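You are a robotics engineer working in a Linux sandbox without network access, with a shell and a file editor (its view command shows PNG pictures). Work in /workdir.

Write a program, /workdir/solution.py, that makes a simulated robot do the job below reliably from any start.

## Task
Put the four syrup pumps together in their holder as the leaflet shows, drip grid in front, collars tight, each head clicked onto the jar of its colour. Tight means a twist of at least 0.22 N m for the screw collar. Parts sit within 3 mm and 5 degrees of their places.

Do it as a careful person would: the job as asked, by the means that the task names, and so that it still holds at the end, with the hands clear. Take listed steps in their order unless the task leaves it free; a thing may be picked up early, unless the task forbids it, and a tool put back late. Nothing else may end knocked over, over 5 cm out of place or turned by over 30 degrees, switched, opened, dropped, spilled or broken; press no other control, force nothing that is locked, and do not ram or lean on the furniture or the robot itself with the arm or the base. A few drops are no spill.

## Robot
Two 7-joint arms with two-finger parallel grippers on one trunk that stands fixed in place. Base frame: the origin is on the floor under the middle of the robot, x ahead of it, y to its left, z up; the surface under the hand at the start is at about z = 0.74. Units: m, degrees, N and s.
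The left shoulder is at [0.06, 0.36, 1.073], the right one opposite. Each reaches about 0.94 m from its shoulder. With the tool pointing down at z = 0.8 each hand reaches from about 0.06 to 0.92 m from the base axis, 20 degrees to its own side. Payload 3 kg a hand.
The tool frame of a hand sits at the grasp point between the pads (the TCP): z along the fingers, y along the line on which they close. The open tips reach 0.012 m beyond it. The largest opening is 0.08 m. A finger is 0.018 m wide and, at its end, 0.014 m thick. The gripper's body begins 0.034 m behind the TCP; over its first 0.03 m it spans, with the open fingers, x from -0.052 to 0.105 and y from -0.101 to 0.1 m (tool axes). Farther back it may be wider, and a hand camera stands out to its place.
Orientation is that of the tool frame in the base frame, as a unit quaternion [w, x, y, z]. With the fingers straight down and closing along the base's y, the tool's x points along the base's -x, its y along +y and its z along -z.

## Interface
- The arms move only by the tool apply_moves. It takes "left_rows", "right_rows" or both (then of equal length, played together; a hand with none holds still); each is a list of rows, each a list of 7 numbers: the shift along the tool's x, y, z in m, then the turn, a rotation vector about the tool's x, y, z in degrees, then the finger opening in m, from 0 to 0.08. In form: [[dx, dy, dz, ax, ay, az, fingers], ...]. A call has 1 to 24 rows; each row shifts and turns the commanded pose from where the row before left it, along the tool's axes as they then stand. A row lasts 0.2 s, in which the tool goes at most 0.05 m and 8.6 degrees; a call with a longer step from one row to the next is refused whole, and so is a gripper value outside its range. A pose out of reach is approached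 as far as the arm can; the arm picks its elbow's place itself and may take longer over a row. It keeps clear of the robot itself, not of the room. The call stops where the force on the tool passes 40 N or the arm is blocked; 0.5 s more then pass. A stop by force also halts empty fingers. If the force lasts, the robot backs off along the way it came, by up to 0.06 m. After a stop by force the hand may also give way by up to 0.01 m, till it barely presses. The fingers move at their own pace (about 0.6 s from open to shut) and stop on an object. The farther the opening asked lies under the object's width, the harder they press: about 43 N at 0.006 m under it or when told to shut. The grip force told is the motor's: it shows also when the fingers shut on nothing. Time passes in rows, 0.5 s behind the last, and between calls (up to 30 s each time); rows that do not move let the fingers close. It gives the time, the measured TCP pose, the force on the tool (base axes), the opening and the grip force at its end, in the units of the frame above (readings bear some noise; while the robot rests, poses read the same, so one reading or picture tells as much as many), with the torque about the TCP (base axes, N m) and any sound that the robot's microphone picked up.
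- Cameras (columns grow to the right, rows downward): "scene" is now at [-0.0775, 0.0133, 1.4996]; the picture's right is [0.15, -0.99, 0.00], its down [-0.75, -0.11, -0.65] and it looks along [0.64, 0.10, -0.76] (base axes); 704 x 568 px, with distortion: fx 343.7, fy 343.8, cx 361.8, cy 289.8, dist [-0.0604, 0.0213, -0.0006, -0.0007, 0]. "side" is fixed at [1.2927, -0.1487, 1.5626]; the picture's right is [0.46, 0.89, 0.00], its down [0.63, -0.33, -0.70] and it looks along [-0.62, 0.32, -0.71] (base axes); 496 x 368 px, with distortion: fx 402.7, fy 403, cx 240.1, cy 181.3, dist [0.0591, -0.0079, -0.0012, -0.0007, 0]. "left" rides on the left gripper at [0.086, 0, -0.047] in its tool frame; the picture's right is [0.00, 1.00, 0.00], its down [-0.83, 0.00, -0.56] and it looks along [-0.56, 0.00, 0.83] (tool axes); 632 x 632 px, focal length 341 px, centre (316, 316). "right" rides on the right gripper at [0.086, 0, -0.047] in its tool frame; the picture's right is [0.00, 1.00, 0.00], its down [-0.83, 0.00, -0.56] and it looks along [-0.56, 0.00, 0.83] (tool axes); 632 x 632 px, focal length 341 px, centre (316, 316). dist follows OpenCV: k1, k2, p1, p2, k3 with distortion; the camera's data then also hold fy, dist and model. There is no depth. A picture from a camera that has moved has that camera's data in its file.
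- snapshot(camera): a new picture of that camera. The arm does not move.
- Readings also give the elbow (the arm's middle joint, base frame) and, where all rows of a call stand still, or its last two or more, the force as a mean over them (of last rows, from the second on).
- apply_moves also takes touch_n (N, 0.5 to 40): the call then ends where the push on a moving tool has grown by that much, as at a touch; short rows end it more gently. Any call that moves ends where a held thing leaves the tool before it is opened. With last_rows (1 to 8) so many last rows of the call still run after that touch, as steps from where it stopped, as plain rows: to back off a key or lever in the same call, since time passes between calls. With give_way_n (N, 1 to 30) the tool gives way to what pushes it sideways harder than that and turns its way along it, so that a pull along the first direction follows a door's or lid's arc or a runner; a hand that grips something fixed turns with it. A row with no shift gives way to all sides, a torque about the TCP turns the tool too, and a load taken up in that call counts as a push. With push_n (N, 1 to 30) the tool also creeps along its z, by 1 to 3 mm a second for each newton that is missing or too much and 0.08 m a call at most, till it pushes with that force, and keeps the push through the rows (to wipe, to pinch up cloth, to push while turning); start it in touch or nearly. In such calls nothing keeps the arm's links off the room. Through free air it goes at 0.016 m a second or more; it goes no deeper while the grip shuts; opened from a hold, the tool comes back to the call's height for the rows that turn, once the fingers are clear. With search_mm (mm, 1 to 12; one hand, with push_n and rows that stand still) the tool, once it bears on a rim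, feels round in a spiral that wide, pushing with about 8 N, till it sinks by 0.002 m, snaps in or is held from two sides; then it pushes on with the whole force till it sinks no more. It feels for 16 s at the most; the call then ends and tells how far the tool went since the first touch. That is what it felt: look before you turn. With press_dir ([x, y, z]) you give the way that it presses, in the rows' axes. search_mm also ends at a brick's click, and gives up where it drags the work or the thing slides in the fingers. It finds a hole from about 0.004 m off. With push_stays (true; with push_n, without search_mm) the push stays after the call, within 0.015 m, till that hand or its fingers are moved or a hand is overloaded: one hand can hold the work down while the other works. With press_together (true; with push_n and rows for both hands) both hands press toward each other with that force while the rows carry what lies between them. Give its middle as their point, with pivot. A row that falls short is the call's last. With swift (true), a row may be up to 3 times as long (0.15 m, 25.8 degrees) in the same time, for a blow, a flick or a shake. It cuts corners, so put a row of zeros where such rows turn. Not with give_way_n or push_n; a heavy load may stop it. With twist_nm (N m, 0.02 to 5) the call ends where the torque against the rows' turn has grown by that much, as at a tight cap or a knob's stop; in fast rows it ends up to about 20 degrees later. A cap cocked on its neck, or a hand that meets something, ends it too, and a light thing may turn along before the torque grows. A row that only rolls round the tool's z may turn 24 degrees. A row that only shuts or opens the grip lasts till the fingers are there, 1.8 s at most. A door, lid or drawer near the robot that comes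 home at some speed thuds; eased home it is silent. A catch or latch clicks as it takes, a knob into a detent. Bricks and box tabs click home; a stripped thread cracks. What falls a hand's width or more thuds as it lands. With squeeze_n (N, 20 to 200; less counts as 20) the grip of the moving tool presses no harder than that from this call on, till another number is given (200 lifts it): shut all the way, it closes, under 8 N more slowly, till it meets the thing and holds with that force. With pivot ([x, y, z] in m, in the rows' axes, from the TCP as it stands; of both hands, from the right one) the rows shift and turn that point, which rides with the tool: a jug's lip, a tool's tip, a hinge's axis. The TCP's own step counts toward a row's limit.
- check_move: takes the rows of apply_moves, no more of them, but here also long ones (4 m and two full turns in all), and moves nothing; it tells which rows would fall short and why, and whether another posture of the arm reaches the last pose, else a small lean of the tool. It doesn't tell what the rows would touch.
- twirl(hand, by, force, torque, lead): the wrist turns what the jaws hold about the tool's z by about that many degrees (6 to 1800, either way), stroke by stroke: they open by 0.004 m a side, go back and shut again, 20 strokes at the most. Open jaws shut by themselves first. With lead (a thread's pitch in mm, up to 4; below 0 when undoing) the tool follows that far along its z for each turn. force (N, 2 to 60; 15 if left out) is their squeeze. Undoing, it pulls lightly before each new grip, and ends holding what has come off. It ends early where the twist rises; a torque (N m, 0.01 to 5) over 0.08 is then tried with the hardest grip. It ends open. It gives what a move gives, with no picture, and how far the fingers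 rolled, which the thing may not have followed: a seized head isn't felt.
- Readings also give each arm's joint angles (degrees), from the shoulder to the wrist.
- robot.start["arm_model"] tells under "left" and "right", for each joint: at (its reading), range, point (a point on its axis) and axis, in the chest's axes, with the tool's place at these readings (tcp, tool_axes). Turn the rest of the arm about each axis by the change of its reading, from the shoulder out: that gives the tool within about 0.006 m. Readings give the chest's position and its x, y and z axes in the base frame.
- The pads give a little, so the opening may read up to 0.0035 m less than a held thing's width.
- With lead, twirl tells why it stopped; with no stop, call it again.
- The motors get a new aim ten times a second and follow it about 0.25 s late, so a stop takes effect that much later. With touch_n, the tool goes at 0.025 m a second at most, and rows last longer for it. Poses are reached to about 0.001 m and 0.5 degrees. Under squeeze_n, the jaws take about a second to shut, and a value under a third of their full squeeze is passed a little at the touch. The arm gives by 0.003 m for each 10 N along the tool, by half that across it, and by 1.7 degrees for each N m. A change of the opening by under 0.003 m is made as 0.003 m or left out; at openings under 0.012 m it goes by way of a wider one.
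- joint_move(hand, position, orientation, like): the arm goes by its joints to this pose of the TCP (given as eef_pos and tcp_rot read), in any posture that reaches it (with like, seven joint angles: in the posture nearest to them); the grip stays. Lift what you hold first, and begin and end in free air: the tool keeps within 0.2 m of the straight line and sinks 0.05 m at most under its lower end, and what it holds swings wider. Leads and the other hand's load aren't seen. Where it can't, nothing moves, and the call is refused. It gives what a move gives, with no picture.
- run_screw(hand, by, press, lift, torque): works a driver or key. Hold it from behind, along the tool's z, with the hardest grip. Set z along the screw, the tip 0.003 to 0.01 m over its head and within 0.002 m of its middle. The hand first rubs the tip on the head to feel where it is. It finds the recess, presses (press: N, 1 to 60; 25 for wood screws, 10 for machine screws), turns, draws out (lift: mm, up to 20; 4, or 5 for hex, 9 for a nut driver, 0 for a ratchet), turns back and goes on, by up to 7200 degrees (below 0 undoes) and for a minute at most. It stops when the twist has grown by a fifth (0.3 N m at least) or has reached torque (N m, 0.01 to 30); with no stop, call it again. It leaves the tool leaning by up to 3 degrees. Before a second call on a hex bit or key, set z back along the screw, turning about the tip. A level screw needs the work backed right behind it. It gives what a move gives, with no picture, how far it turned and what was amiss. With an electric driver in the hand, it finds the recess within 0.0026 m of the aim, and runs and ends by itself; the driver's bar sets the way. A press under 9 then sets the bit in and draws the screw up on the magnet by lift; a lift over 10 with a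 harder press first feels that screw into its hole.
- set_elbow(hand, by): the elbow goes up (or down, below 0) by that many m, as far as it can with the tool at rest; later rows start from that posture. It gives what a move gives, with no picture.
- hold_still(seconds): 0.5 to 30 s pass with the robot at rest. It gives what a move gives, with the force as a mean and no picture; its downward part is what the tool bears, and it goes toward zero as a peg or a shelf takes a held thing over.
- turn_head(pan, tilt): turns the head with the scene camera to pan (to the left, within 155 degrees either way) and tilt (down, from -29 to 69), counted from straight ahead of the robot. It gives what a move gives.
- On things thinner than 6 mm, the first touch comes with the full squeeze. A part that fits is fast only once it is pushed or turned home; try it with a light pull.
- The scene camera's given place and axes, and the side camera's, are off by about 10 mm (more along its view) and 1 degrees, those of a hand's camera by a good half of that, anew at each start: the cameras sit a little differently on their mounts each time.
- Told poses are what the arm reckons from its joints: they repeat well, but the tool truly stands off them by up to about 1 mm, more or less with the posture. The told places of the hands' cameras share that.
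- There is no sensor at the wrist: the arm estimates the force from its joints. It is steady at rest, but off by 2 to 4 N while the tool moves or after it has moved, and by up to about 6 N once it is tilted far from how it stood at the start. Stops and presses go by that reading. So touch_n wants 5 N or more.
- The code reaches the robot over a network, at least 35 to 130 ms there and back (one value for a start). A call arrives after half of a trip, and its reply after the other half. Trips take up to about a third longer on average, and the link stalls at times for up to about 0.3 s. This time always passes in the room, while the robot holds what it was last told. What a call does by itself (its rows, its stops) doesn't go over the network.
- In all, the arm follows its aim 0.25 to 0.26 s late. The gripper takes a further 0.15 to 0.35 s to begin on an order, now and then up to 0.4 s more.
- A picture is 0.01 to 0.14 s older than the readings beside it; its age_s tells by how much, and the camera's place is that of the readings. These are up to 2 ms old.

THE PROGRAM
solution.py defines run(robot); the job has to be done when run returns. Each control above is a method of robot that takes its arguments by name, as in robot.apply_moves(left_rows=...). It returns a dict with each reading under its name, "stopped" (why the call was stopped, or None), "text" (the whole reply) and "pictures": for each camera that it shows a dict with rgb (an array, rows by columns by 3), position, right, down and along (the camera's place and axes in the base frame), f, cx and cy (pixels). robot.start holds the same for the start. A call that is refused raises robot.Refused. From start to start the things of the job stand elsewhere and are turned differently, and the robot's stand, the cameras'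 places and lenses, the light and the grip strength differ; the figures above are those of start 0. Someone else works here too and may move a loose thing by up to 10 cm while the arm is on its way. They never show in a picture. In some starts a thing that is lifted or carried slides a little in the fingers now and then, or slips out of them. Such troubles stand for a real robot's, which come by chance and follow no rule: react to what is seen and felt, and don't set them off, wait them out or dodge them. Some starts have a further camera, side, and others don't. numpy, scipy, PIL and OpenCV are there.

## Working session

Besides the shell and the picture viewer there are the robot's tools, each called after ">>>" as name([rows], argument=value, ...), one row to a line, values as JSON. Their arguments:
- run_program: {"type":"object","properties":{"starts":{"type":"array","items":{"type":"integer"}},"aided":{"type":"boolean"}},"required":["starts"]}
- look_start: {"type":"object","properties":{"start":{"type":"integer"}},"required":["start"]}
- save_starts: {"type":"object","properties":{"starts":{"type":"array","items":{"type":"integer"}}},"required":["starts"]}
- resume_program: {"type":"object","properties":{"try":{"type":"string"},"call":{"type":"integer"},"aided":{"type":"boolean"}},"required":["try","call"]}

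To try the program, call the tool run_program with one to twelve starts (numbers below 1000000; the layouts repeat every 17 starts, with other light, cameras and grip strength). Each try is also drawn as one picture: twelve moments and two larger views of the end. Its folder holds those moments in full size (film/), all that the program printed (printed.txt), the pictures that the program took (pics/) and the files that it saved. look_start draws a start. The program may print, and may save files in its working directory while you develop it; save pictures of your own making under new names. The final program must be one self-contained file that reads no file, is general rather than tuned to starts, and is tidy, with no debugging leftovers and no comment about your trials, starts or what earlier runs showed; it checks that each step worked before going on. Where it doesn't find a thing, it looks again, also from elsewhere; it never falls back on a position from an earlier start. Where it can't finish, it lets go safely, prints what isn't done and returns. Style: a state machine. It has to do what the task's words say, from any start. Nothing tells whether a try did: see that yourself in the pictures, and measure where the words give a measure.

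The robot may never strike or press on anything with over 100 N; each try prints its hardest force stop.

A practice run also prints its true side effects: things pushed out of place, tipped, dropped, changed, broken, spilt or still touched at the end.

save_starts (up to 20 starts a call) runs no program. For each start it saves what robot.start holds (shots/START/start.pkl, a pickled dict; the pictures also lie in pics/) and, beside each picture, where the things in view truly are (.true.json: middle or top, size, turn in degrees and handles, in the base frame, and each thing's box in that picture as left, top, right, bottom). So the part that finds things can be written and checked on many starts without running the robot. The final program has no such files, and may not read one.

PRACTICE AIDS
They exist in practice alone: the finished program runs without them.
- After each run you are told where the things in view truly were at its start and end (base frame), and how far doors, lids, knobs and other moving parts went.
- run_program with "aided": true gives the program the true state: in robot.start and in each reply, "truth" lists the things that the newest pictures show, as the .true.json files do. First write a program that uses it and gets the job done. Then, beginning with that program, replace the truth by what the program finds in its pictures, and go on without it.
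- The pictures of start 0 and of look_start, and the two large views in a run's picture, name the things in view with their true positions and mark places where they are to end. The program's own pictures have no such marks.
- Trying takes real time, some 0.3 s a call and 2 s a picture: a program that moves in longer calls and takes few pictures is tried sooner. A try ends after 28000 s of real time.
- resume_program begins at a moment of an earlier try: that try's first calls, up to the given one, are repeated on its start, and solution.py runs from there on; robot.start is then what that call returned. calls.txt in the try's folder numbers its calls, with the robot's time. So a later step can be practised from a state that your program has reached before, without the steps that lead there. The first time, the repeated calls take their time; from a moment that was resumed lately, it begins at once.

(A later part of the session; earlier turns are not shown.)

```bash
cd /workdir; cat src/g_job.py
```

```text
# ---------------------------------------------------------------- the job

STEPS = ("grid", "jar", "body", "collar", "head")  # the leaflet's order
BASES = {"body": "jar", "collar": "body", "head": "collar"}  # what a part is lined up with
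NAMES = (*FIXTURES, *(f"{colour} jar" for colour in FLAVOURS), "grid", *(f"{colour} head" for colour in FLAVOURS),
         *["collar"] * 4, *["body"] * 4)  # in the order in which they are looked for
AREA = (0.2, -0.8), (1.08, 0.8)
FINE_SPANS = (0.003, 0.002, 0.001)
TRIES = ((0, 0), (1, 0), (-1.2, 0), (0.3, 1.2), (0.3, -1.2), (2, 0))  # mm away from the camera and across its view
COLLAR_LEAD = 0.7  # mm; a held collar is that much nearer to the camera than it looks
THREAD = 0.006  # how far a collar screws down
TORQUE, LEAST_TORQUE = 0.35, 0.28  # N m; a little of it is lost as the fingers open
MOST_SURVEYS, MOST_MOVES = 12, 70


def seat_play(thing):
    """How far from its seat a part may be and yet be brought home without lifting it."""
    return 0.025 if thing.kind == "grid" else 0.0055


class State(enum.Enum):
    SURVEY = enum.auto()  # look at the whole table
    CHOOSE = enum.auto()  # plan the next move
    PICK = enum.auto()  # take a loose part
    CARRY = enum.auto()  # bring it over its seat or a free place
    AIM = enum.auto()  # line it up by sight
    FIT = enum.auto()  # lower it by feel
    RELEASE = enum.auto()  # let go, and see that it stays
    SLIDE = enum.auto()  # drag the grid to where it can be taken
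    SETTLE = enum.auto()  # bring the grid down into its tray
    TIGHTEN = enum.auto()  # screw a collar tight
    CLICK = enum.auto()  # press a head home
    SWIVEL = enum.auto()  # turn a spout to the front
    RECOVER = enum.auto()  # free the hand after a step that did not work
    FINISH = enum.auto()  # take the hands away
    END = enum.auto()


class Job:
    """The state machine.  Each state has the method of its name, which gives the next state or
    raises Trouble."""

    def __init__(self, robot):
        self.rig = Rig(robot)
        chest = make_pose(robot.start["chest position"], np.transpose(robot.start["chest axes"]))
        self.arms = {hand: Arm(robot.start["arm_model"][hand], chest) for hand in HANDS}
        self.things = [Thing(name) for name in NAMES]
        self.holder, self.table = self.things[0], None
        self.seats = {}  # the seat of each part that is in it
        self.fast = set()  # the parts that have settled, are tight or are pressed home
        self.clicked = set()  # the heads that were heard to click as they were put on
        self.move = self.placing = None  # what a hand works on, and where it is to set that down
        self.loaded = self.calibrated = self.inspected = False
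        self.least = TIGHT  # the narrowest gap to plan with
        self.failed = []  # the moves that did not work
        self.surveys = self.moves = self.replans = self.slides = self.turns = self.misses = 0

    def run(self):
        state = State.SURVEY
        while state is not State.END:
            try:
                state = getattr(self, state.name.lower())()
            except Trouble as trouble:
                print(f"{state.name.lower()}: {trouble}")
                state = {State.RECOVER: State.SURVEY, State.FINISH: State.END}.get(state, State.RECOVER)
        undone = self.undone()
        print("Not done: " + ", ".join(undone) if undone else "The four pumps stand finished in their holder.")

    # ------------------------------------------------------------ what is known

    def known(self, but=None):
        return [thing for thing in self.things if thing.pose is not None and thing is not but]

    def loose(self, kind):
        return [thing for thing in self.things if thing.kind == kind and thing not in self.seats]

    def seated(self, kind, seat):
        return next((thing for thing, own in self.seats.items() if thing.kind == kind and own == seat), None)

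    def unfastened(self):
        return [thing for thing in self.seats if thing.kind in ("grid", "collar", "head") and thing not in self.fast]

    def askew(self):
        """The heads whose spouts do not point to the front."""
        return [thing for thing in self.seats if thing.kind == "head" and angle(thing.pose, self.holder.pose) > 3.5]

    def undone(self):
        return ([f"{thing.name} not fitted" for kind in STEPS for thing in self.loose(kind)]
                + [f"{thing.name} not fast" for thing in self.unfastened()]
                + [f"{thing.name} askew" for thing in self.askew()])

    def seat_pose(self, kind, seat):
        place = (TRAY_MIDDLE, 0) if kind == "grid" else (0, POCKETS[seat])
        pose = self.holder.pose @ shift(*place, SEAT_Z[kind])
        base = self.seated(BASES.get(kind), seat)
        return shift(*(base.pose - pose)[:2, 3]) @ pose if base else pose

    def seat_of(self, thing):
        return self.seat_pose(thing.kind, self.seats[thing])

    def free_seats(self, thing):
        seats = {"grid": ["tray"], "body": FLAVOURS, "collar": FLAVOURS}.get(thing.kind, thing.name.split()[:1])
        return [(seat, self.seat_pose(thing.kind, seat)) for seat in seats if not self.seated(thing.kind, seat)]

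    def planner(self, thing=None):
        """A planner that, while a move is under way, does not give it up for a narrower gap."""
        return Planner(self.arms, self.known(), self.table, thing, self.failed, self.least - TIGHT * bool(self.move))

    def in_the_way(self, thing, kind):
        """Whether a part lies on the holder or on a part of this step, or is a pump body that has
        to be laid out anew and may be harder to get at behind the jars."""
        lowered = Thing(thing.name, shift(z=-0.004) @ thing.pose)
        under = [other for other in self.known(thing) if other is self.holder or other in self.loose(kind)]
        return (any(overlap(lowered, other) > 0 for other in under)
                or thing.kind == "body" and not self.planner(thing).holds(thing.pose, True))

    # ------------------------------------------------------------ looking

    def locate(self, views):
        """Checks the last part of each seat and every loose thing, and searches for those that have gone."""
        for thing in {seat: thing for thing, seat in self.seats.items()}.values():
            if not self.sits(thing, views):
                print(f"The {thing.name} is not in its seat.")
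                del self.seats[thing]
                self.fast.discard(thing)
        for thing in self.known(self.holder):
            if thing not in self.seats:
                fit = fit_loose(thing, thing.pose, views, self.known(thing))
                thing.pose = fit.pose
                if not (sure(thing, fit) and supported(thing, self.known(thing))):
                    thing.pose = None
        volume = None
        for name in dict.fromkeys(NAMES):
            lost = [thing for thing in self.things if thing.name == name and thing.pose is None]
            if lost:
                if volume is None or name == "body":
                    volume = Volume(views, *AREA, self.known())
                    self.table = volume.table_outline() if self.table is None else self.table
                    volume.keep_within(self.table)
                for thing, fit in zip(lost, find(volume, name, len(lost), views, self.known())):
                    thing.pose = fit.pose
                    volume.take(thing)
                    if thing.kind in STEPS and self.holder.pose is not None:
                        self.note_seat(thing)

    def note_seat(self, thing):
        """Counts a part as fitted if it is found in one of its seats."""
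        for seat, pose in self.free_seats(thing):
            if distance(pose, thing.pose) < seat_play(thing) and lean(thing.pose) < (12 if seat == "tray" else 6):
                self.seats[thing] = seat

    def sits(self, thing, views):
        """Whether the views agree that a part is at its seat.  Notes where exactly it is, and
        that it is not fast if it stands too high."""
        level = thing.kind == "grid" and thing in self.fast
        free = (0.002, 0.002, 0, 0, 0, 1) if level else (0.003, 0.003, 0.003, 3, 3, 3)
        fit = any_way_round(fit_outline, thing, thing.pose, views, self.known(thing), free, (0.008, 0.005, *FINE_SPANS))
        off = inverse(self.seat_of(thing)) @ fit.pose
        if fit.count < 25:
            return True
        if fit.quality < 0.3 or np.linalg.norm(off[:2, 3]) > seat_play(thing):
            return False
        thing.pose = shift(*(fit.pose - thing.pose)[:2, 3]) @ thing.pose
        if thing.kind == "head":
            thing.pose = thing.pose @ turn(Z, heading(fit.pose[:, 0]) - heading(thing.pose[:, 0]))
        if thing.kind in ("jar", "body"):
            return off[2, 3] < 0.005 and lean(off) < 7
        if off[2, 3] + THREAD * (thing.kind == "collar") > 0.0025:
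            self.fast.discard(thing)
        return True

    def sight(self, thing, view):
        """Whether a view close by shows a loose thing about in its place.  Notes where exactly."""
        for spans, share, least in ((SPANS, 1 / 3, 0.35), ((0.016, 0.012, *SPANS), 1, 0.65)):
            fit = any_way_round(fit_loose, thing, thing.pose, [view], self.known(thing), spans, share)
            if fit.quality > least:
                thing.pose = fit.pose
                return True
        return False

    def watch(self, view, but):
        """Makes sure that the loose things near a hand are still in their places."""
        for thing in self.known(but):
            if thing not in self.seats and thing.kind in STEPS and distance_over_table(thing.pose, view.tool) < 0.2:
                fit = fit_outline(thing, thing.pose, [view], self.known(thing), np.zeros(6), (0.003,))
                if fit.count > 30 and fit.quality < 0.2 and bare_share(view, thing, self.known(thing)) > 0.5:
                    raise Trouble(f"a {thing.name} nearby has moved")

    def check_grip(self):
        if not -0.004 < self.rig.opening(self.move.hand) - self.move.grasp.width < 0.004:
            raise Trouble(f"the fingers do not hold the {self.move.thing.name}")

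    def check_load(self):
        """Takes up how the part now sits between the fingers, and gives the view that shows it."""
        move, thing = self.move, self.move.thing
        self.check_grip()
        view, = self.rig.look(move.hand)
        spin_of = 3 if thing.kind == "head" else 0.5
        near, far = [any_way_round(fit_outline, thing, view.tool @ inverse(move.grasp.pose), [view], self.known(thing),
                                   (slide, 0.0003, slide, spin_of, swing, spin_of), spans, view.tool)
                     for slide, swing, spans in ((0.001, 2, FINE_SPANS),
                                                 (0.004, 6, (0.012, 0.008, 0.005, *FINE_SPANS)))]
        fit = far if far.quality > near.quality + 0.08 else near
        if fit.quality < 0.3 and fit.count > 15:
            raise Trouble(f"the {thing.name} is not seen between the fingers")
        if fit.count > 15 and thing.kind != "grid":  # seen end on, the grid shows its tilt too poorly
            move.grasp = self.placing.grasp = replace(move.grasp, pose=inverse(fit.pose) @ view.tool)
        thing.pose = view.tool @ inverse(move.grasp.pose)
        return view

    def clings(self, view):
        """Whether the part that was let go has come along with one of the fingers."""
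        thing, grasp = self.move.thing, self.move.grasp
        poses = [view.tool @ shift(y=side * (view.opening - grasp.width) / 2) @ inverse(grasp.pose) for side in (-1, 1)]
        fits = [fit_outline(thing, pose, [view], self.known(thing), (0.002, 0.002, 0.002, 2, 2, 2)) for pose in poses]
        return any(fit.quality > 0.5 and fit.count > 20 for fit in fits)

    # ------------------------------------------------------------ moving

    def travel(self, hand, end, opening):
        """Brings an empty hand to a pose: at once, or straightened up in between, or by way of its parking place."""
        planner, start = self.planner(), self.rig.pose(hand)
        straight = [self.arms[hand].within_reach(erect(pose), OVERHEAD_Z - 0.1) for pose in (start, end)]
        for stops in ([], straight, [straight[0], mirrored(hand, *PARK)]):
            ways = [planner.way(hand, a, b, opening) for a, b in itertools.pairwise([start, *stops, end])]
            if all(ways):
                self.rig.fingers[hand] = opening
                for legs in ways:
                    self.follow(hand, legs, EMPTY)
                return
        raise Trouble(f"the {hand} hand has no free way")

    def follow(self, hand, legs, pace):
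        for leg in legs:
            if not alike(leg[0], leg[-1], 0.001, 0.5):
                self.rig.follow(hand, leg[1:], pace)
                postures = np.array([self.posture(hand), self.rig.joints(hand)])
                planned, actual = self.arms[hand].forward(postures)[2][:, 3, 2]  # the elbow's heights
                if planned - actual > 0.012 and leg is not legs[0]:
                    self.rig.raise_elbow(hand, planned - actual)

    def park(self, hand):
        place = mirrored(hand, *PARK)
        if distance(self.rig.pose(hand), place) > 0.01:
            self.travel(hand, place, self.rig.fingers[hand])
            if self.drift(hand) > 20:
                self.rig.take_posture(hand, self.posture(hand))

    def posture(self, hand):
        return self.arms[hand].solve(self.rig.pose(hand)[None])[0][0]

    def drift(self, hand):
        """How far an arm's shoulder has wandered from the posture that the planner reckons with."""
        return math.degrees(abs(self.posture(hand) - self.rig.joints(hand))[:3].max())

    def go_over(self):
        """Brings the hand over the thing of its move, with the other hand out of the way."""
        self.inspected = False
        self.park(next(hand for hand in HANDS if hand != self.move.hand))
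        if self.drift(self.move.hand) > 50:
            self.park(self.move.hand)
        self.travel(self.move.hand, self.move.poses[-1], self.move.opening)

    def close_in(self):
        """Comes down to just above a loose thing, looking on the way.  Tells whether the move
        still suits it, and gets less particular where the looks keep disagreeing."""
        move, thing = self.move, self.move.thing
        planned = thing.pose
        self.go_over()
        for last in (False, True):
            before, (view,) = thing.pose, self.rig.look(move.hand)
            if not self.sight(thing, view) and (not last or bare_share(view, thing, self.known(thing)) > 0.4):
                raise Trouble(f"the {thing.name} is no longer where it was")
            self.watch(view, thing)
            off = np.linalg.norm(apply(thing.pose - planned, thing.shape.corners), axis=1).max()
            if off > 0.004 * max(1, self.replans):
                self.replans += 1
                return False
            move.poses = [thing.pose @ inverse(before) @ pose for pose in move.poses]
< truncated lines 282-319 >
...."""
        hand, tool = self.move.hand, self.move.poses[0]
        self.descend(shift(z=0.016) @ tool)
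        self.rig.push(hand, [shift(z=-depth) @ tool], 0.001, touch_n=6)
        return self.rig.pose(hand)[2, 3] - tool[2, 3]

    def drag(self, shifts):
        """Presses the fingertips on the thing under them and moves them through level shifts."""
        hand = self.move.hand
        pressed = shift(z=-0.003) @ self.rig.pose(hand)
        self.rig.push(hand, [pressed, *(shift(*by) @ pressed for by in shifts)], 0.0015)

    # ------------------------------------------------------------ the states

    def survey(self):
        self.surveys += 1
        if self.surveys > MOST_SURVEYS:
            return State.FINISH
        if self.holder.pose is not None:
            for hand in HANDS:
                self.park(hand)
        views = []
        for offset in (0, 0.05, 0.1):
            views += self.rig.survey(offset)
            self.calibrated = self.calibrated or calibrate(views, self.rig.mounts) < 1.5
            self.locate(views)
            if self.calibrated and all(thing.pose is not None for thing in self.things if thing.kind != "stand"):
                break
        self.inspected = True
        return State.FINISH if self.holder.pose is None else State.CHOOSE

    def choose(self):
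        self.move = self.placing = None
        self.moves, self.misses = self.moves + 1, 0
        if self.moves > MOST_MOVES:
            return State.FINISH
        for thing in self.unfastened():
            return self.choose_fastening(thing)
        for head in self.askew() if self.turns < 6 else ():
            seat = self.seats[head], self.seat_of(head)
            for self.move, self.placing in self.planner(head).direct(head.pose, [seat]):
                return State.SWIVEL
        kind = next((kind for kind in STEPS if self.loose(kind)), None)
        if kind is None:
            return State.FINISH if self.inspected else State.SURVEY
        waiting = [thing for step in STEPS[STEPS.index(kind):] for thing in self.loose(step) if thing.pose is not None]
        parts = [thing for thing in waiting if thing.kind == kind]
        blocking = [thing for thing in waiting if self.in_the_way(thing, kind)]
        transfer = self.direct(thing for thing in blocking if thing in parts) or self.relay(blocking)
        if not transfer:
            transfer = self.direct(parts)
            cost = transfer[1].cost if transfer else math.inf
            if kind == "grid" and parts and self.slides < 3 and cost > 5:
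                for move in self.planner(parts[0]).slides(self.free_seats(parts[0])):
                    if move.cost < cost - 1:
                        self.move = move
                        return State.SLIDE
        transfer = transfer or self.relay(parts)
        if not transfer and parts and self.least > -TIGHT:
            self.least -= TIGHT
            return State.CHOOSE
        if not transfer:
            print(f"No {kind} can be taken.")
            return State.FINISH if self.inspected else State.SURVEY
        self.move, self.placing = transfer
        return State.PICK

    def direct(self, things):
        """The easiest transfer that brings one of the things to its seat."""
        found = [next(self.planner(thing).direct(thing.pose, self.free_seats(thing)), None) for thing in things]
        return min(filter(None, found), key=lambda pair: pair[1].cost, default=None)

    def relay(self, things):
        """A transfer that lays one of the things in a free place."""
        for thing in things:
            planner, seats = self.planner(thing), self.free_seats(thing)
            found = list(itertools.islice(planner.relays(planner.holds(thing.pose, False), seats), 1))
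            if thing.kind == "body" and not (found and found[0][0].cost < 3):
                found += itertools.islice(planner.relays(planner.pinches(), seats), 1)
            if found:
                return min(found, key=lambda pair: pair[0].cost)
        return None

    def choose_fastening(self, thing):
        planner, pose = self.planner(thing), self.seat_of(thing)
        state = {"grid": State.SETTLE, "collar": State.TIGHTEN, "head": State.CLICK}[thing.kind]
        for self.move in planner.twists(pose) if state is State.TIGHTEN else planner.presses(pose):
            return state
        raise Trouble(f"no hand gets at the {thing.name}")

    def pick(self):
        move = self.move
        if not self.close_in():
            return State.CHOOSE
        self.descend(move.poses[0])
        self.take_hold()
        self.rig.follow(move.hand, [move.poses[1]], SLOW)
        self.check_load()
        return State.CARRY

    def carry(self):
        if not self.carry_to([(self.placing.seat, self.placing.target)]):
            raise Trouble(f"the {self.move.thing.name} cannot be brought there as it is held")
        return State.AIM

    def carry_to(self, targets):
        move, planner = self.move, self.planner(self.move.thing)
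        for placing in planner.placings([move], targets):
            legs = planner.way(move.hand, self.rig.pose(move.hand), placing.aim, placing.opening, move.grasp)
            if legs:
                self.placing = placing
                self.follow(move.hand, legs, LOADED)
                return True
        return False

    def aim(self):
        placing, thing = self.placing, self.move.thing
        base = self.seated(BASES.get(thing.kind), placing.seat)
        for _ in range(3):
            self.rig.follow(placing.hand, [placing.aim], SLOW)
            view = self.check_load()
            self.watch(view, thing)
            if base:
                fit = fit_outline(base, base.pose, [view], self.known(base), (0.0015, 0.0015, 0, 0, 0, 0), FINE_SPANS)
                if fit.quality > 0.45 and fit.count > 25:
                    placing.target = shift(*(fit.pose - placing.target)[:2, 3]) @ placing.target
            if angle(placing.aim, view.tool) > 12:
                return State.CARRY
            if alike(placing.aim, view.tool, 0.002, 2):
                break
        return State.FIT

    def fit(self):
        """Each miss is followed by a new look and a try a little to one side."""
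        placing, kind = self.placing, self.move.thing.kind
        (farther, across), closing = TRIES[self.misses], placing.home[:3, 1] * (1, 1, 0)
        aside = ((farther + COLLAR_LEAD * (kind == "collar")) * np.cross(closing, Z) + across * closing) / 1000
        placing.target = shift(*aside) @ placing.target
        if placing.seat is None:
            fitted = self.lower(0.001 - placing.drop, 6) < placing.drop + 0.004
        elif kind == "grid":
            fitted = self.fit_grid()
        elif kind == "jar":
            fitted = self.fit_jar()
        elif kind == "head":
            fitted = self.lower(-0.02, 6) < 0.022 and self.lower(0, 6, 0.0015) < 0.0115 and self.press_head()
        else:
            fitted = self.lower(-0.014, 6, 0.003) < 0.016 and self.lower(0.004, 7, 0.0015) < 0.0025
        if fitted:
            return State.RELEASE
        placing.target = shift(*-aside) @ placing.target
        self.rig.follow(placing.hand, [at_height(self.rig.pose(placing.hand), placing.aim[2, 3])], SLOW)
        self.misses += 1
        if self.misses >= len(TRIES) or not placing.seat:
            raise Trouble(f"the {self.move.thing.name} does not go home")
        return State.AIM

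    def fit_grid(self):
        hand = self.move.hand
        poses = [pose @ self.move.grasp.pose for pose in past_block(self.placing.target, self.holder.pose[:3, 0])]
        self.rig.follow(hand, poses[:1], SLOW)
        if self.rig.push(hand, poses[1:2], 0.003, touch_n=8):
            return False
        self.rig.push(hand, poses[2:], 0.002, touch_n=8)
        return True

    def fit_jar(self):
        hand = self.move.hand
        poses = [pose @ self.move.grasp.pose for pose in corner_first(self.placing.target, self.move.grasp)]
        self.rig.follow(hand, poses[:1], SLOW)
        return (not self.rig.push(hand, poses[1:2], 0.003, touch_n=8)
                and not self.rig.push(hand, poses[2:], 0.002, touch_n=20) and self.lower(-0.001, 10, 0.003) < 0.004)

    def press_head(self):
        """Presses harder and harder, till the head clicks or slides in the fingers."""
        hand, home = self.move.hand, self.placing.home[2, 3]
        for force in (20, 30):
            if self.rig.press(hand, force):
                self.clicked.add(self.move.thing)
            if self.move.thing in self.clicked or self.rig.pose(hand)[2, 3] < home - 0.001:
                break
        return True

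    def release(self):
        placing, thing, hand = self.placing, self.move.thing, self.move.hand
        widest = self.planner(thing).widest(self.rig.pose(hand), placing.opening)
        self.rig.grip(hand, widest if placing.seat else placing.opening)
        self.loaded, self.least, thing.pose = False, TIGHT, placing.target
        if placing.seat:
            self.seats[thing] = placing.seat
        self.withdraw()
        view, = self.rig.look(hand)
        if self.sits(thing, [view]) if placing.seat else self.sight(thing, view):
            return State.CHOOSE
        if self.misses > 3 or not self.clings(view):
            raise Trouble(f"the {thing.name} is not where it was put")
        self.misses += 1
        self.seats.pop(thing, None)
        self.take_hold()
        return State.AIM

    def slide(self):
        """Drags the grid over the table, to where the fingers get round it."""
        move, thing = self.move, self.move.thing
        if not self.close_in():
            return State.CHOOSE
        self.slides += 1
        if abs(self.touch_top(0.004)) > 0.003:
            raise Trouble("the grid's top is not felt")
        way = (move.poses[1] - move.poses[0])[:3, 3]
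        self.drag([way])
        self.withdraw()
        view, = self.rig.look(move.hand)
        thing.pose = max((fit_loose(thing, shift(*share * way) @ thing.pose, [view], self.known(thing))
                          for share in np.linspace(0, 1, 6)), key=quality_of).pose
        return State.CHOOSE

    def settle(self):
        """Feels whether the grid is down in its tray, and rubs it in where it rests on a rim.  The
        block stops it at the back, so the strokes lead there and only a part of the way forward."""
        grid, hand, (front, along) = self.move.thing, self.move.hand, self.holder.pose[:3, :2].T
        seat = self.seat_pose("grid", "tray")
        home = (seat - grid.pose)[:3, 3] @ along
        self.go_over()
        for stroke in (0.004, 0.008, 0.016, 0.006, 0):
            if self.touch_top(0.003) < 0.002:
                self.fast.add(grid)
                grid.pose = seat
                self.withdraw()
                return State.CHOOSE
            if stroke:
                self.drag([(home + side * stroke) * along - back * front
                           for side in (0, 1, -1, 0) for back in (0.003, 0.01, 0.003)])
                self.rig.follow(hand, [shift(z=0.008) @ self.rig.pose(hand)], SLOW)
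                self.rig.follow(hand, [shift(z=0.018) @ self.move.poses[0]], SLOW)
                home = 0
        raise Trouble("the grid does not go down into its tray")

    def tighten(self):
        move, collar = self.move, self.move.thing
        lowest, rolled, tight = move.poses[0][2, 3] - 0.0045, 0, False
        self.go_over()
        self.descend(move.poses[0])
        while not tight and rolled < 2000:
            lead = float(np.clip(1000 * (self.rig.pose(move.hand)[2, 3] - lowest), 0.01, 3))
            more, tight = self.rig.twirl(move.hand, 360, lead, TORQUE if rolled < 1400 else LEAST_TORQUE)
            rolled += max(more, 60)
        self.withdraw()
        if tight:
            self.fast.add(collar)
            collar.pose = shift(z=-THREAD) @ self.seat_of(collar)
        if not self.sits(collar, self.rig.look(move.hand)) or collar not in self.fast:
            raise Trouble("the collar is not down and tight")
        return State.CHOOSE

    def click(self):
        """Presses on a head with the shut fingers: lightly to set it straight, or hard if it has yet to click."""
        move, head = self.move, self.move.thing
        self.go_over()
        self.touch_top(0.002)
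        self.rig.press(move.hand, 15 if head in self.clicked else 30)
        self.clicked.discard(head)
        self.withdraw()
        self.fast.add(head)
        if not self.sits(head, self.rig.look(move.hand)) or head not in self.fast:
            raise Trouble(f"the {head.name} does not click")
        return State.CHOOSE

    def swivel(self):
        """Turns a head on its stem till the spout points to the front."""
        move, self.turns = self.move, self.turns + 1
        self.go_over()
        self.descend(move.poses[0])
        self.rig.grip(move.hand, move.grasp.width - 0.004)
        turned = make_pose(move.poses[0][:3, 3], self.placing.home[:3, :3])
        self.rig.push(move.hand, [turned], 0.002, twist_nm=LEAST_TORQUE)
        return State.RELEASE

    def recover(self):
        """Sets down what the hand still holds, frees the hand and looks at everything anew."""
        move, loaded, self.loaded = self.move, self.loaded, False
        if move:
            self.failed.append(move)
            if loaded and self.rig.opening(move.hand) > 0.001:
                self.set_down()
            if loaded:
                move.thing.pose = None
            self.rig.grip(move.hand, max(move.opening, self.rig.opening(move.hand) + 0.008))
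            if self.rig.pose(move.hand)[2, 3] < move.poses[-1][2, 3] + 0.1:
                self.withdraw()
            self.move = None
        return State.SURVEY

    def set_down(self):
        """Lowers the held part onto a free place or, failing that, onto where it was taken."""
        move, hand = self.move, self.move.hand
        self.rig.follow(hand, [shift(z=0.03) @ self.rig.pose(hand)], SLOW)
        sag = 0.025 * (abs(self.rig.opening(hand) - move.grasp.width) > 0.004)  # it has slid on to a thinner place
        move.grasp = replace(move.grasp, pose=move.grasp.pose @ shift(*sag * self.rig.pose(hand)[2, :3]))
        patches = (itertools.islice(self.planner(move.thing).patches(move.thing.middle, stance), 8)
                   for stance in stances(move.thing.kind))
        if any(map(self.carry_to, itertools.chain.from_iterable(patches))):
            self.lower(0.002 + sag - self.placing.drop, 6)
        else:
            self.rig.follow(hand, [at_height(self.rig.pose(hand), OVERHEAD_Z - 0.1)], LOADED)
            self.rig.follow(hand, [at_height(move.poses[0], OVERHEAD_Z - 0.1)], LOADED)
            self.rig.push(hand, [move.poses[0]], 0.004, touch_n=6)

    def finish(self):
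        if self.holder.pose is not None:
            for hand in HANDS:
                self.park(hand)
        return State.END


def run(robot):
    Job(robot).run()
```

```bash
cd /workdir; sed -n 280,322p src/g_job.py; cat src/d_search.py
```

```text
                return False
            move.poses = [thing.pose @ inverse(before) @ pose for pose in move.poses]
            if not last:
                self.descend(move.poses[-2])
        self.replans = 0
        return True

    def take_hold(self):
        """Shuts the fingers, at first only a little too far, in case one of them meets something fixed."""
        self.rig.grip(self.move.hand, max(0, self.move.grasp.width - 0.008))
        self.check_grip()
        self.loaded, self.rig.fingers[self.move.hand] = True, 0

    def descend(self, pose):
        """Lowers the open hand by feel."""
        hand = self.move.hand
        self.rig.sync(hand)
        if self.rig.push(hand, [pose], 0.004, touch_n=8) and distance(self.rig.pose(hand), pose) > 0.003:
            raise Trouble("the fingers met something")

    def lower(self, depth, touch, step=0.002):
        """Lowers the held part to so far under its target, or till it touches.  Gives how far it
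        then is above the target."""
        hand, tool = self.move.hand, self.placing.home
        self.rig.sync(hand)
        level = shift(z=max(-depth, self.rig.pose(hand)[2, 3] - tool[2, 3] - step)) @ tool
        self.rig.push(hand, [level, shift(z=-depth) @ tool], step, touch_n=touch)
        return self.rig.pose(hand)[2, 3] - tool[2, 3]

    def withdraw(self):
        """Lifts the open hand off a thing, to where it can look at it."""
        hand = self.move.hand
        self.rig.sync(hand)
        tool = self.rig.pose(hand)
        under_spout = self.move.thing.kind == "head" and self.move.grasp and not self.move.grasp.fitting
        clear = tool @ shift(z=-0.035) if under_spout else raised(tool, 0.03)
        self.rig.follow(hand, [clear, self.arms[hand].within_reach(clear, hover(tool)[2, 3])], SLOW)

    def touch_top(self, depth):
        """Sets the fingertips on the thing.  Gives how much higher than expected that happens."""
        hand, tool = self.move.hand, self.move.poses[0]
        self.descend(shift(z=0.016) @ tool)
        self.rig.push(hand, [shift(z=-depth) @ tool], 0.001, touch_n=6)


# ---------------------------------------------------------------- finding things

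CELL = 0.004
FIXTURES = ("holder", "leaflet", "stand")
LEAST_QUALITY = {"holder": 0.35, "leaflet": 0.35, "stand": 0.4, "grid": 0.45, "jar": 0.36, "body": 0.52, "collar": 0.52,
                 "head": 0.45}
LYING = make_pose((0, 0, 0.0133)) @ turn(Y, 83)  # a pump body rests on its tube's tip and its flange
ON_SIDE = {"jar": [shift(z=JAR_HALF) @ turn(Y, 90)], "grid": [shift(z=0.025) @ turn(Y, 90)],
           "collar": [shift(z=0.022) @ turn(Y, 90)],
           "head": [shift(z=0.016) @ turn(X, side * 90) @ turn(Z, -side * 11) for side in (-1, 1)]}
ON_TOP = {kind: [shift(z=top) @ turn(X, 180)]
          for kind, top in (("jar", JAR_TOP), ("collar", COLLAR_TOP), ("head", HEAD_TOP))}
ANCHORS = {"holder": (0.036, POCKETS["red"], BLOCK_TOP), "leaflet": (-0.003, 0, 0.008), "stand": (0, 0, 0.09),
           "grid": (0, 0, 0.01), "jar": (0, 0, 0.074), "body": (0, 0, 0), "collar": (0, 0, 0.01),
           "head": (0, 0, 0.014)}  # a point of each kind that is sure to show its colour


def probes(thing):
    """Points of a thing, by colour, that should show that colour, and points round it that should not."""
    if thing.kind == "holder":
        return {colour: (np.array([(0.036, y + dy, BLOCK_TOP) for dy in np.arange(-0.026, 0.027, 0.0065)]),
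                         np.array([(0.036 + dx, y + dy, BLOCK_TOP) for dx, dy in
                                   ((0, -0.035), (0, 0.035), (0.012, -0.02), (0.012, 0), (0.012, 0.02))]))
                for colour, y in POCKETS.items()}
    if thing.kind == "leaflet":
        def rim(inset):
            along = [(y, inset) for y in np.arange(-0.2, 0.21, 0.02)]
            along += [(side * (0.21 - inset), up) for side in (-1, 1) for up in np.arange(0.01, 0.16, 0.015)]
            return np.array([(-0.5 * up if up > 0 else -up, y, max(0.003 + 0.866 * up, 0.002)) for y, up in along])
        return {"white": (rim(0.006), rim(-0.01))}
    return {thing.shape.solids[0].colour: (thing.shape.scatter(0.0015, 1), thing.shape.scatter(-0.012, -0.005))}


def rests(kind, tumbled):
    """The ways in which a kind of thing may lie on the table, at every heading."""
    ways = ON_SIDE.get(kind, []) + ON_TOP.get(kind, []) if tumbled else [np.eye(4)]
    step = {"holder": 2, "grid": 3, "leaflet": 3, "stand": 5}.get(kind, 10)
    return [turn(Z, yaw) @ way for way in ways for yaw in range(0, 360, step)
            if yaw < {"collar": 1, "jar": 90, "stand": 90, "grid": 180}.get(kind, 360) or 1 < lean(way) < 179]


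def attitudes(kind):
    """Every way in which a kind of thing may be turned."""
    if kind == "grid":
        return [turn(Z, yaw) @ turn(X, tilt) @ turn(Y, roll)
                for yaw in range(0, 180, 4) for tilt in range(-16, 17, 4) for roll in (-30, 0, 30)]
    step = 8 if kind == "body" else 22
    rolls = {"jar": range(0, 90, step), "head": range(0, 360, step)}.get(kind, [0])
    return [turn(Z, yaw) @ turn(Y, tilt) @ turn(Z, roll) for tilt in range(0, 181, step) for roll in rolls
            for yaw in np.arange(0, 360, step / max(math.sin(math.radians(tilt)), 0.01))]


class Volume:
    """Cells of the space over the table, with the number of views that see each colour there."""

    def __init__(self, views, low, high, known):
        self.corner = np.array([*low, TABLE_Z + CELL / 2])
        self.size = tuple(np.ceil((np.array([*high, TABLE_Z + 0.18]) - self.corner) / CELL).astype(int))
        counts = np.zeros((len(LABELS), *self.size), np.uint8)
        for view in views:
            labels = view.labels(known)
            for level in range(self.size[2]):
                seen = view.flatten(labels, self.corner + level * CELL * Z, self.size[:2])
                counts[..., level] += seen == np.arange(len(LABELS))[:, None, None]
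        self.counts = dict(zip(LABELS, counts))
        self.seen = len(views) - self.counts["unseen"]
        self.filled = np.zeros(self.size, bool)  # by known things
        self.taken = self.seen < 2  # where not to look: in known things, off the table and out of sight
        for thing in known:
            self.take(thing)

    def take(self, thing):
        """Marks the cells that a thing fills."""
        corners = (apply(thing.pose, thing.shape.corners) - self.corner) / CELL
        low, high = (np.clip(end, 0, self.size).astype(int) for end in (corners.min(0) - 1, corners.max(0) + 2))
        cells = np.indices(high - low).reshape(3, -1).T + low
        inside = thing.shape.depth(apply(inverse(thing.pose), self.corner + CELL * cells)) > -0.002
        self.filled[tuple(cells[inside].T)] = self.taken[tuple(cells[inside].T)] = True

    def table_outline(self):
        """The edge of the largest stretch of wood, as a polygon."""
        wood = ndimage.binary_opening(self.counts["wood"][..., 0] > 0.6 * self.seen[..., 0], iterations=4)
        stretches = ndimage.label(wood)[0]
        cells = np.argwhere(stretches == np.bincount(stretches[wood], minlength=1).argmax())
        return cv2.convexHull((self.corner[:2] + CELL * cells).astype(np.float32))

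    def keep_within(self, polygon):
        """Leaves out what lies beyond the rectangle round a polygon."""
        inside, corners = np.zeros(self.size[:2], np.uint8), cv2.boxPoints(cv2.minAreaRect(polygon))
        cv2.fillConvexPoly(inside, np.rint((corners - self.corner[:2]) / CELL).astype(np.int32)[:, ::-1].copy(), 1)
        self.taken[~ndimage.binary_erosion(inside, iterations=6, border_value=1)] = True

    def share(self, colour, labelled):
        """Wood behind a cell proves it empty.  Anything else may only have stood in the way, most
        of all a coloured thing in front of a low cell."""
        own, wood = self.counts[colour].astype(np.float32), self.counts["wood"]
        rest = self.seen - own - wood - np.float32(0.8 * labelled) * self.counts["white"]
        rest[..., :10] -= np.float32(0.8) * sum(self.counts[other][..., :10] for other in HUES if other != colour)
        return (255 * own / (own + np.float32(1.5) * wood + 0.5 * rest + 0.4) * ~self.taken).astype(np.uint8)

    def anchors(self, thing, share, height):
        """The cells that show a thing's colour best; with no height given, those that stand out
        most from their surroundings and are near something to lie on."""
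        strength = ndimage.uniform_filter(share, 2 if thing.kind in ("holder", "leaflet") else 3).astype(np.float32)
        if height is None:
            around, room = (ndimage.uniform_filter(grid.astype(np.float32), (25, 25, 1))
                            for grid in (share, ~self.taken))
            ground = np.maximum.accumulate(self.filled * np.arange(self.size[2], dtype=np.int8), axis=2)
            above = CELL * (np.arange(self.size[2], dtype=np.int8) - ndimage.maximum_filter(ground, (9, 9, 1)))
            strength -= around / (room + 0.01) + 900 * np.maximum(above.astype(np.float32) - 0.03, 0)
            strength *= strength > 0.85 * ndimage.maximum_filter(strength, 5)
        else:
            strength *= np.arange(self.size[2]) == int(height / CELL)
        cells = np.argwhere(strength > 50)
        return cells[np.argsort(strength[tuple(cells.T)])[-(4000 if height is None else 8000):]]

    def search(self, thing, ways, resting):
        """The different poses at which the cells agree with a thing, the best first."""
        marks = probes(thing)
        shares = {colour: self.share(colour, thing.kind == "jar") for colour in marks}
        colour, anchor = next(iter(marks)), np.array(ANCHORS[thing.kind])
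        turns = np.array(ways)[:, :3, :3].transpose(0, 2, 1)
        groups = [(key, sign, np.rint((points - anchor) @ turns / CELL).astype(int))
                  for key in marks for sign, points in zip((1, -1), marks[key])]
        border = np.max([abs(offsets).max((0, 1)) for _, _, offsets in groups], axis=0)
        padded = {key: np.pad(share, np.c_[border, border]) for key, share in shares.items()}
        strides, found = np.array(padded[colour].strides), []
        heights = np.array([round(apply(way, anchor)[2], 4) * resting for way in ways])
        for height in set(heights):
            cells = self.anchors(thing, shares[colour], height if resting else None)
            index, numbers = (cells + border) @ strides, np.flatnonzero(heights == height)
            scores = np.array([sum(sign * padded[key].ravel()[index[:, None] + offsets[number] @ strides].mean(1)
                                   for key, sign, offsets in groups) for number in numbers]) / (255 * len(marks))
            for cell, score, number in zip(cells, scores.max(0), numbers[scores.argmax(0)]):
                place, rotation = self.corner + CELL * cell, ways[number][:3, :3]
                place[2] = TABLE_Z + height if resting else place[2]
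                found.append((score, make_pose(place - rotation @ anchor, rotation)))
        places, spacing = np.zeros((0, 6)), 0.025 if thing.kind in ("body", "collar") else 0.012
        for score, pose in sorted(found, key=lambda entry: -entry[0]):
            place = np.r_[pose[:3, 3], 0.02 * (thing.kind == "body") * pose[:3, 2]]
            if score > 0.12 and (np.linalg.norm(places - place, axis=1) > spacing).all():
                places = np.vstack([places, place])
                yield pose


def freedom(thing, pose):
    """How a fit may move a thing: only over the table where it stands on it, else in every way."""
    if thing.kind != "body" and not 3 < lean(pose) < 177 and abs(thing.shape.height(pose)) < 0.002:
        return 0.01, 0.01, 0, 0, 0, 10 * (thing.kind != "collar")
    return 0.01, 0.01, 0.01, 10, 10, 10


def upended(pose, views, known):
    """Whether a collar lies the other way round.  Its top is evenly grey, its open end dark within a thin rim."""
    ring, votes = np.array([turn(Z, yaw)[:3, 0] for yaw in range(0, 360, 15)]), 0
    for view in views:
        eye = apply(inverse(pose), view.pose[:3, 3])
        rings = [apply(pose, radius * ring + (eye[2] > 0) * COLLAR_TOP * Z) for radius in (0.0135, 0.0195)]
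        shown = np.all([(view.read(view.free, points) > 0) & ~hidden(view, points, known) for points in rings], axis=0)
        if shown.sum() > 8 and abs(unit(eye)[2]) > 0.4:
            inner, outer = (view.read(view.rgb[..., 1], points[shown]) + 2.0 for points in rings)
            votes += eye[2] / (eye @ eye) * (min(np.median(abs(np.log(inner / outer))), 1.1) - 0.55)
    return votes > 0


def fit_loose(thing, pose, views, known, spans=SPANS, share=1):
    """The fit of a thing that lies about, with a share of its freedom."""
    fit = fit_outline(thing, pose, views, known, share * np.array(freedom(thing, pose)), spans)
    if thing.kind == "collar" and fit.quality > 0.3 and upended(fit.pose, views, known):
        pose = fit.pose @ ON_TOP["collar"][0]
        fit = fit_outline(thing, pose, views, known, share * np.array(freedom(thing, pose)), spans)
    return fit


def any_way_round(fitter, thing, pose, *rest):
    """A fitter's fit.  A head of which only the round part fits is tried with its spout turned every way."""
    fit = fitter(thing, pose, *rest)
    if thing.kind == "head" and 0.15 < fit.quality < 0.7:
        other = max((fitter(thing, pose @ turn(Z, yaw), *rest) for yaw in range(10, 360, 10)), key=quality_of)
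        return other if other.quality > fit.quality + 0.15 else fit
    return fit


def look_alikes(thing):
    """Changes of a thing's pose that leave much of its outline where it is."""
    if thing.kind == "body":
        return ([shift(z=along) @ turn(X, flip) for along in np.arange(-0.05, 0.051, 0.01) for flip in (0, 180)]
                + [shift(z=end) @ turn(axis, 5) @ shift(z=-end) for end in (-0.07, 0.05) for axis in (X, Y, -X, -Y)])
    if thing.kind == "jar":
        cubes = (JAR_HALF, JAR_SHOULDER - JAR_HALF)
        return ([turn(Z, yaw) for yaw in range(0, 90, 15)] + [shift(z=JAR_SHOULDER) @ turn(X, 180)]
                + [shift(z=a) @ turn(axis, 90) @ shift(z=-b) for a in cubes for b in cubes for axis in (X, Y, -X, -Y)])
    if thing.kind == "head":
        return [turn(Z, yaw) for yaw in range(0, 360, 12)] + ON_TOP["head"]
    return [np.eye(4)]


def refine(thing, pose, views, known):
    """The best fit at a rough pose or at a pose that looks like it."""
    def merit(fit):
        return fit.quality * (1 if supported(Thing(thing.name, fit.pose), known) else 0.5)

    best = fit_loose(thing, pose, views, known, (0.02, 0.012) * (thing.kind in ("leaflet", "grid", "jar")) + SPANS)
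    for _ in range(4):
        misleading = thing.kind == "head" or thing.kind == "jar" and lean(best.pose) > 10
        if not (misleading or best.quality > 0.2 and merit(best) < 0.75):
            break
        rough = max((fit_loose(thing, best.pose @ change, views, known, SPANS[1:2])
                     for change in look_alikes(thing)), key=merit)
        fit = fit_loose(thing, rough.pose, views, known, SPANS[1:])
        best, gain = max(best, fit, key=merit), merit(fit) - merit(best)
        if gain < 0.02:
            break
    return best


def quality_of(fit):
    return fit.quality


def overlap(a, b):
    """How deep two things would lie in each other."""
    if np.linalg.norm(a.middle - b.middle) > a.shape.radius + b.shape.radius:
        return -math.inf
    return max(two.shape.depth(apply(inverse(two.pose) @ one.pose, np.r_[one.shape.cloud, [one.shape.middle]])).max()
               for one, two in ((a, b), (b, a)))


def supported(thing, others):
    """Whether a thing lies on the table or touches one of the others, and is not sunk into table or holder."""
    lowest = thing.shape.height(thing.pose)
    return (lowest > -0.005 and all(overlap(thing, other) < 0.005 for other in others if other.kind == "holder")
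            and (lowest < 0.005 or any(overlap(thing, other) > -0.005 for other in others)))


def sure(thing, fit):
    """Whether a fit is so good that no other is worth looking for."""
    return fit.quality > (0.48 if thing.kind == "jar" else 0.7)


def find(volume, name, wanted, views, known):
    """The poses of up to so many things of a name.  It looks for them upright, then tumbled,
    then lying anyhow, and trusts each of these less than the one before."""
    thing, fits, found, good = Thing(name), [], [], []
    searches = [(rests(thing.kind, False), True), (rests(thing.kind, True), True), (attitudes(thing.kind), False)]
    searches = searches[:1] if thing.kind in FIXTURES else searches[2:] if thing.kind == "body" else searches

    def apart(pose, others):
        return all(overlap(Thing(name, pose), Thing(name, other.pose)) < 0.003 for other in others)

    for doubt, (ways, resting) in enumerate(searches):
        guesses = (pose for pose in volume.search(thing, ways, resting) if apart(pose, good))
        for pose in itertools.islice(guesses, 6 * wanted):
            fit = refine(thing, pose, views, known)
            if supported(Thing(name, fit.pose), known):
                fits.append(replace(fit, quality=fit.quality * min(1, fit.count / 150) - 0.05 * doubt))
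            found = []
            for fit in sorted(fits, key=quality_of, reverse=True):
                found += [fit] * (len(found) < wanted and apart(fit.pose, found))
            good = [fit for fit in found if fit.quality > 0.75]
            if len(good) == wanted:
                break
        if len(found) == wanted and sure(thing, found[-1]):
            break
    return [fit for fit in found if fit.quality > LEAST_QUALITY[thing.kind]]
```

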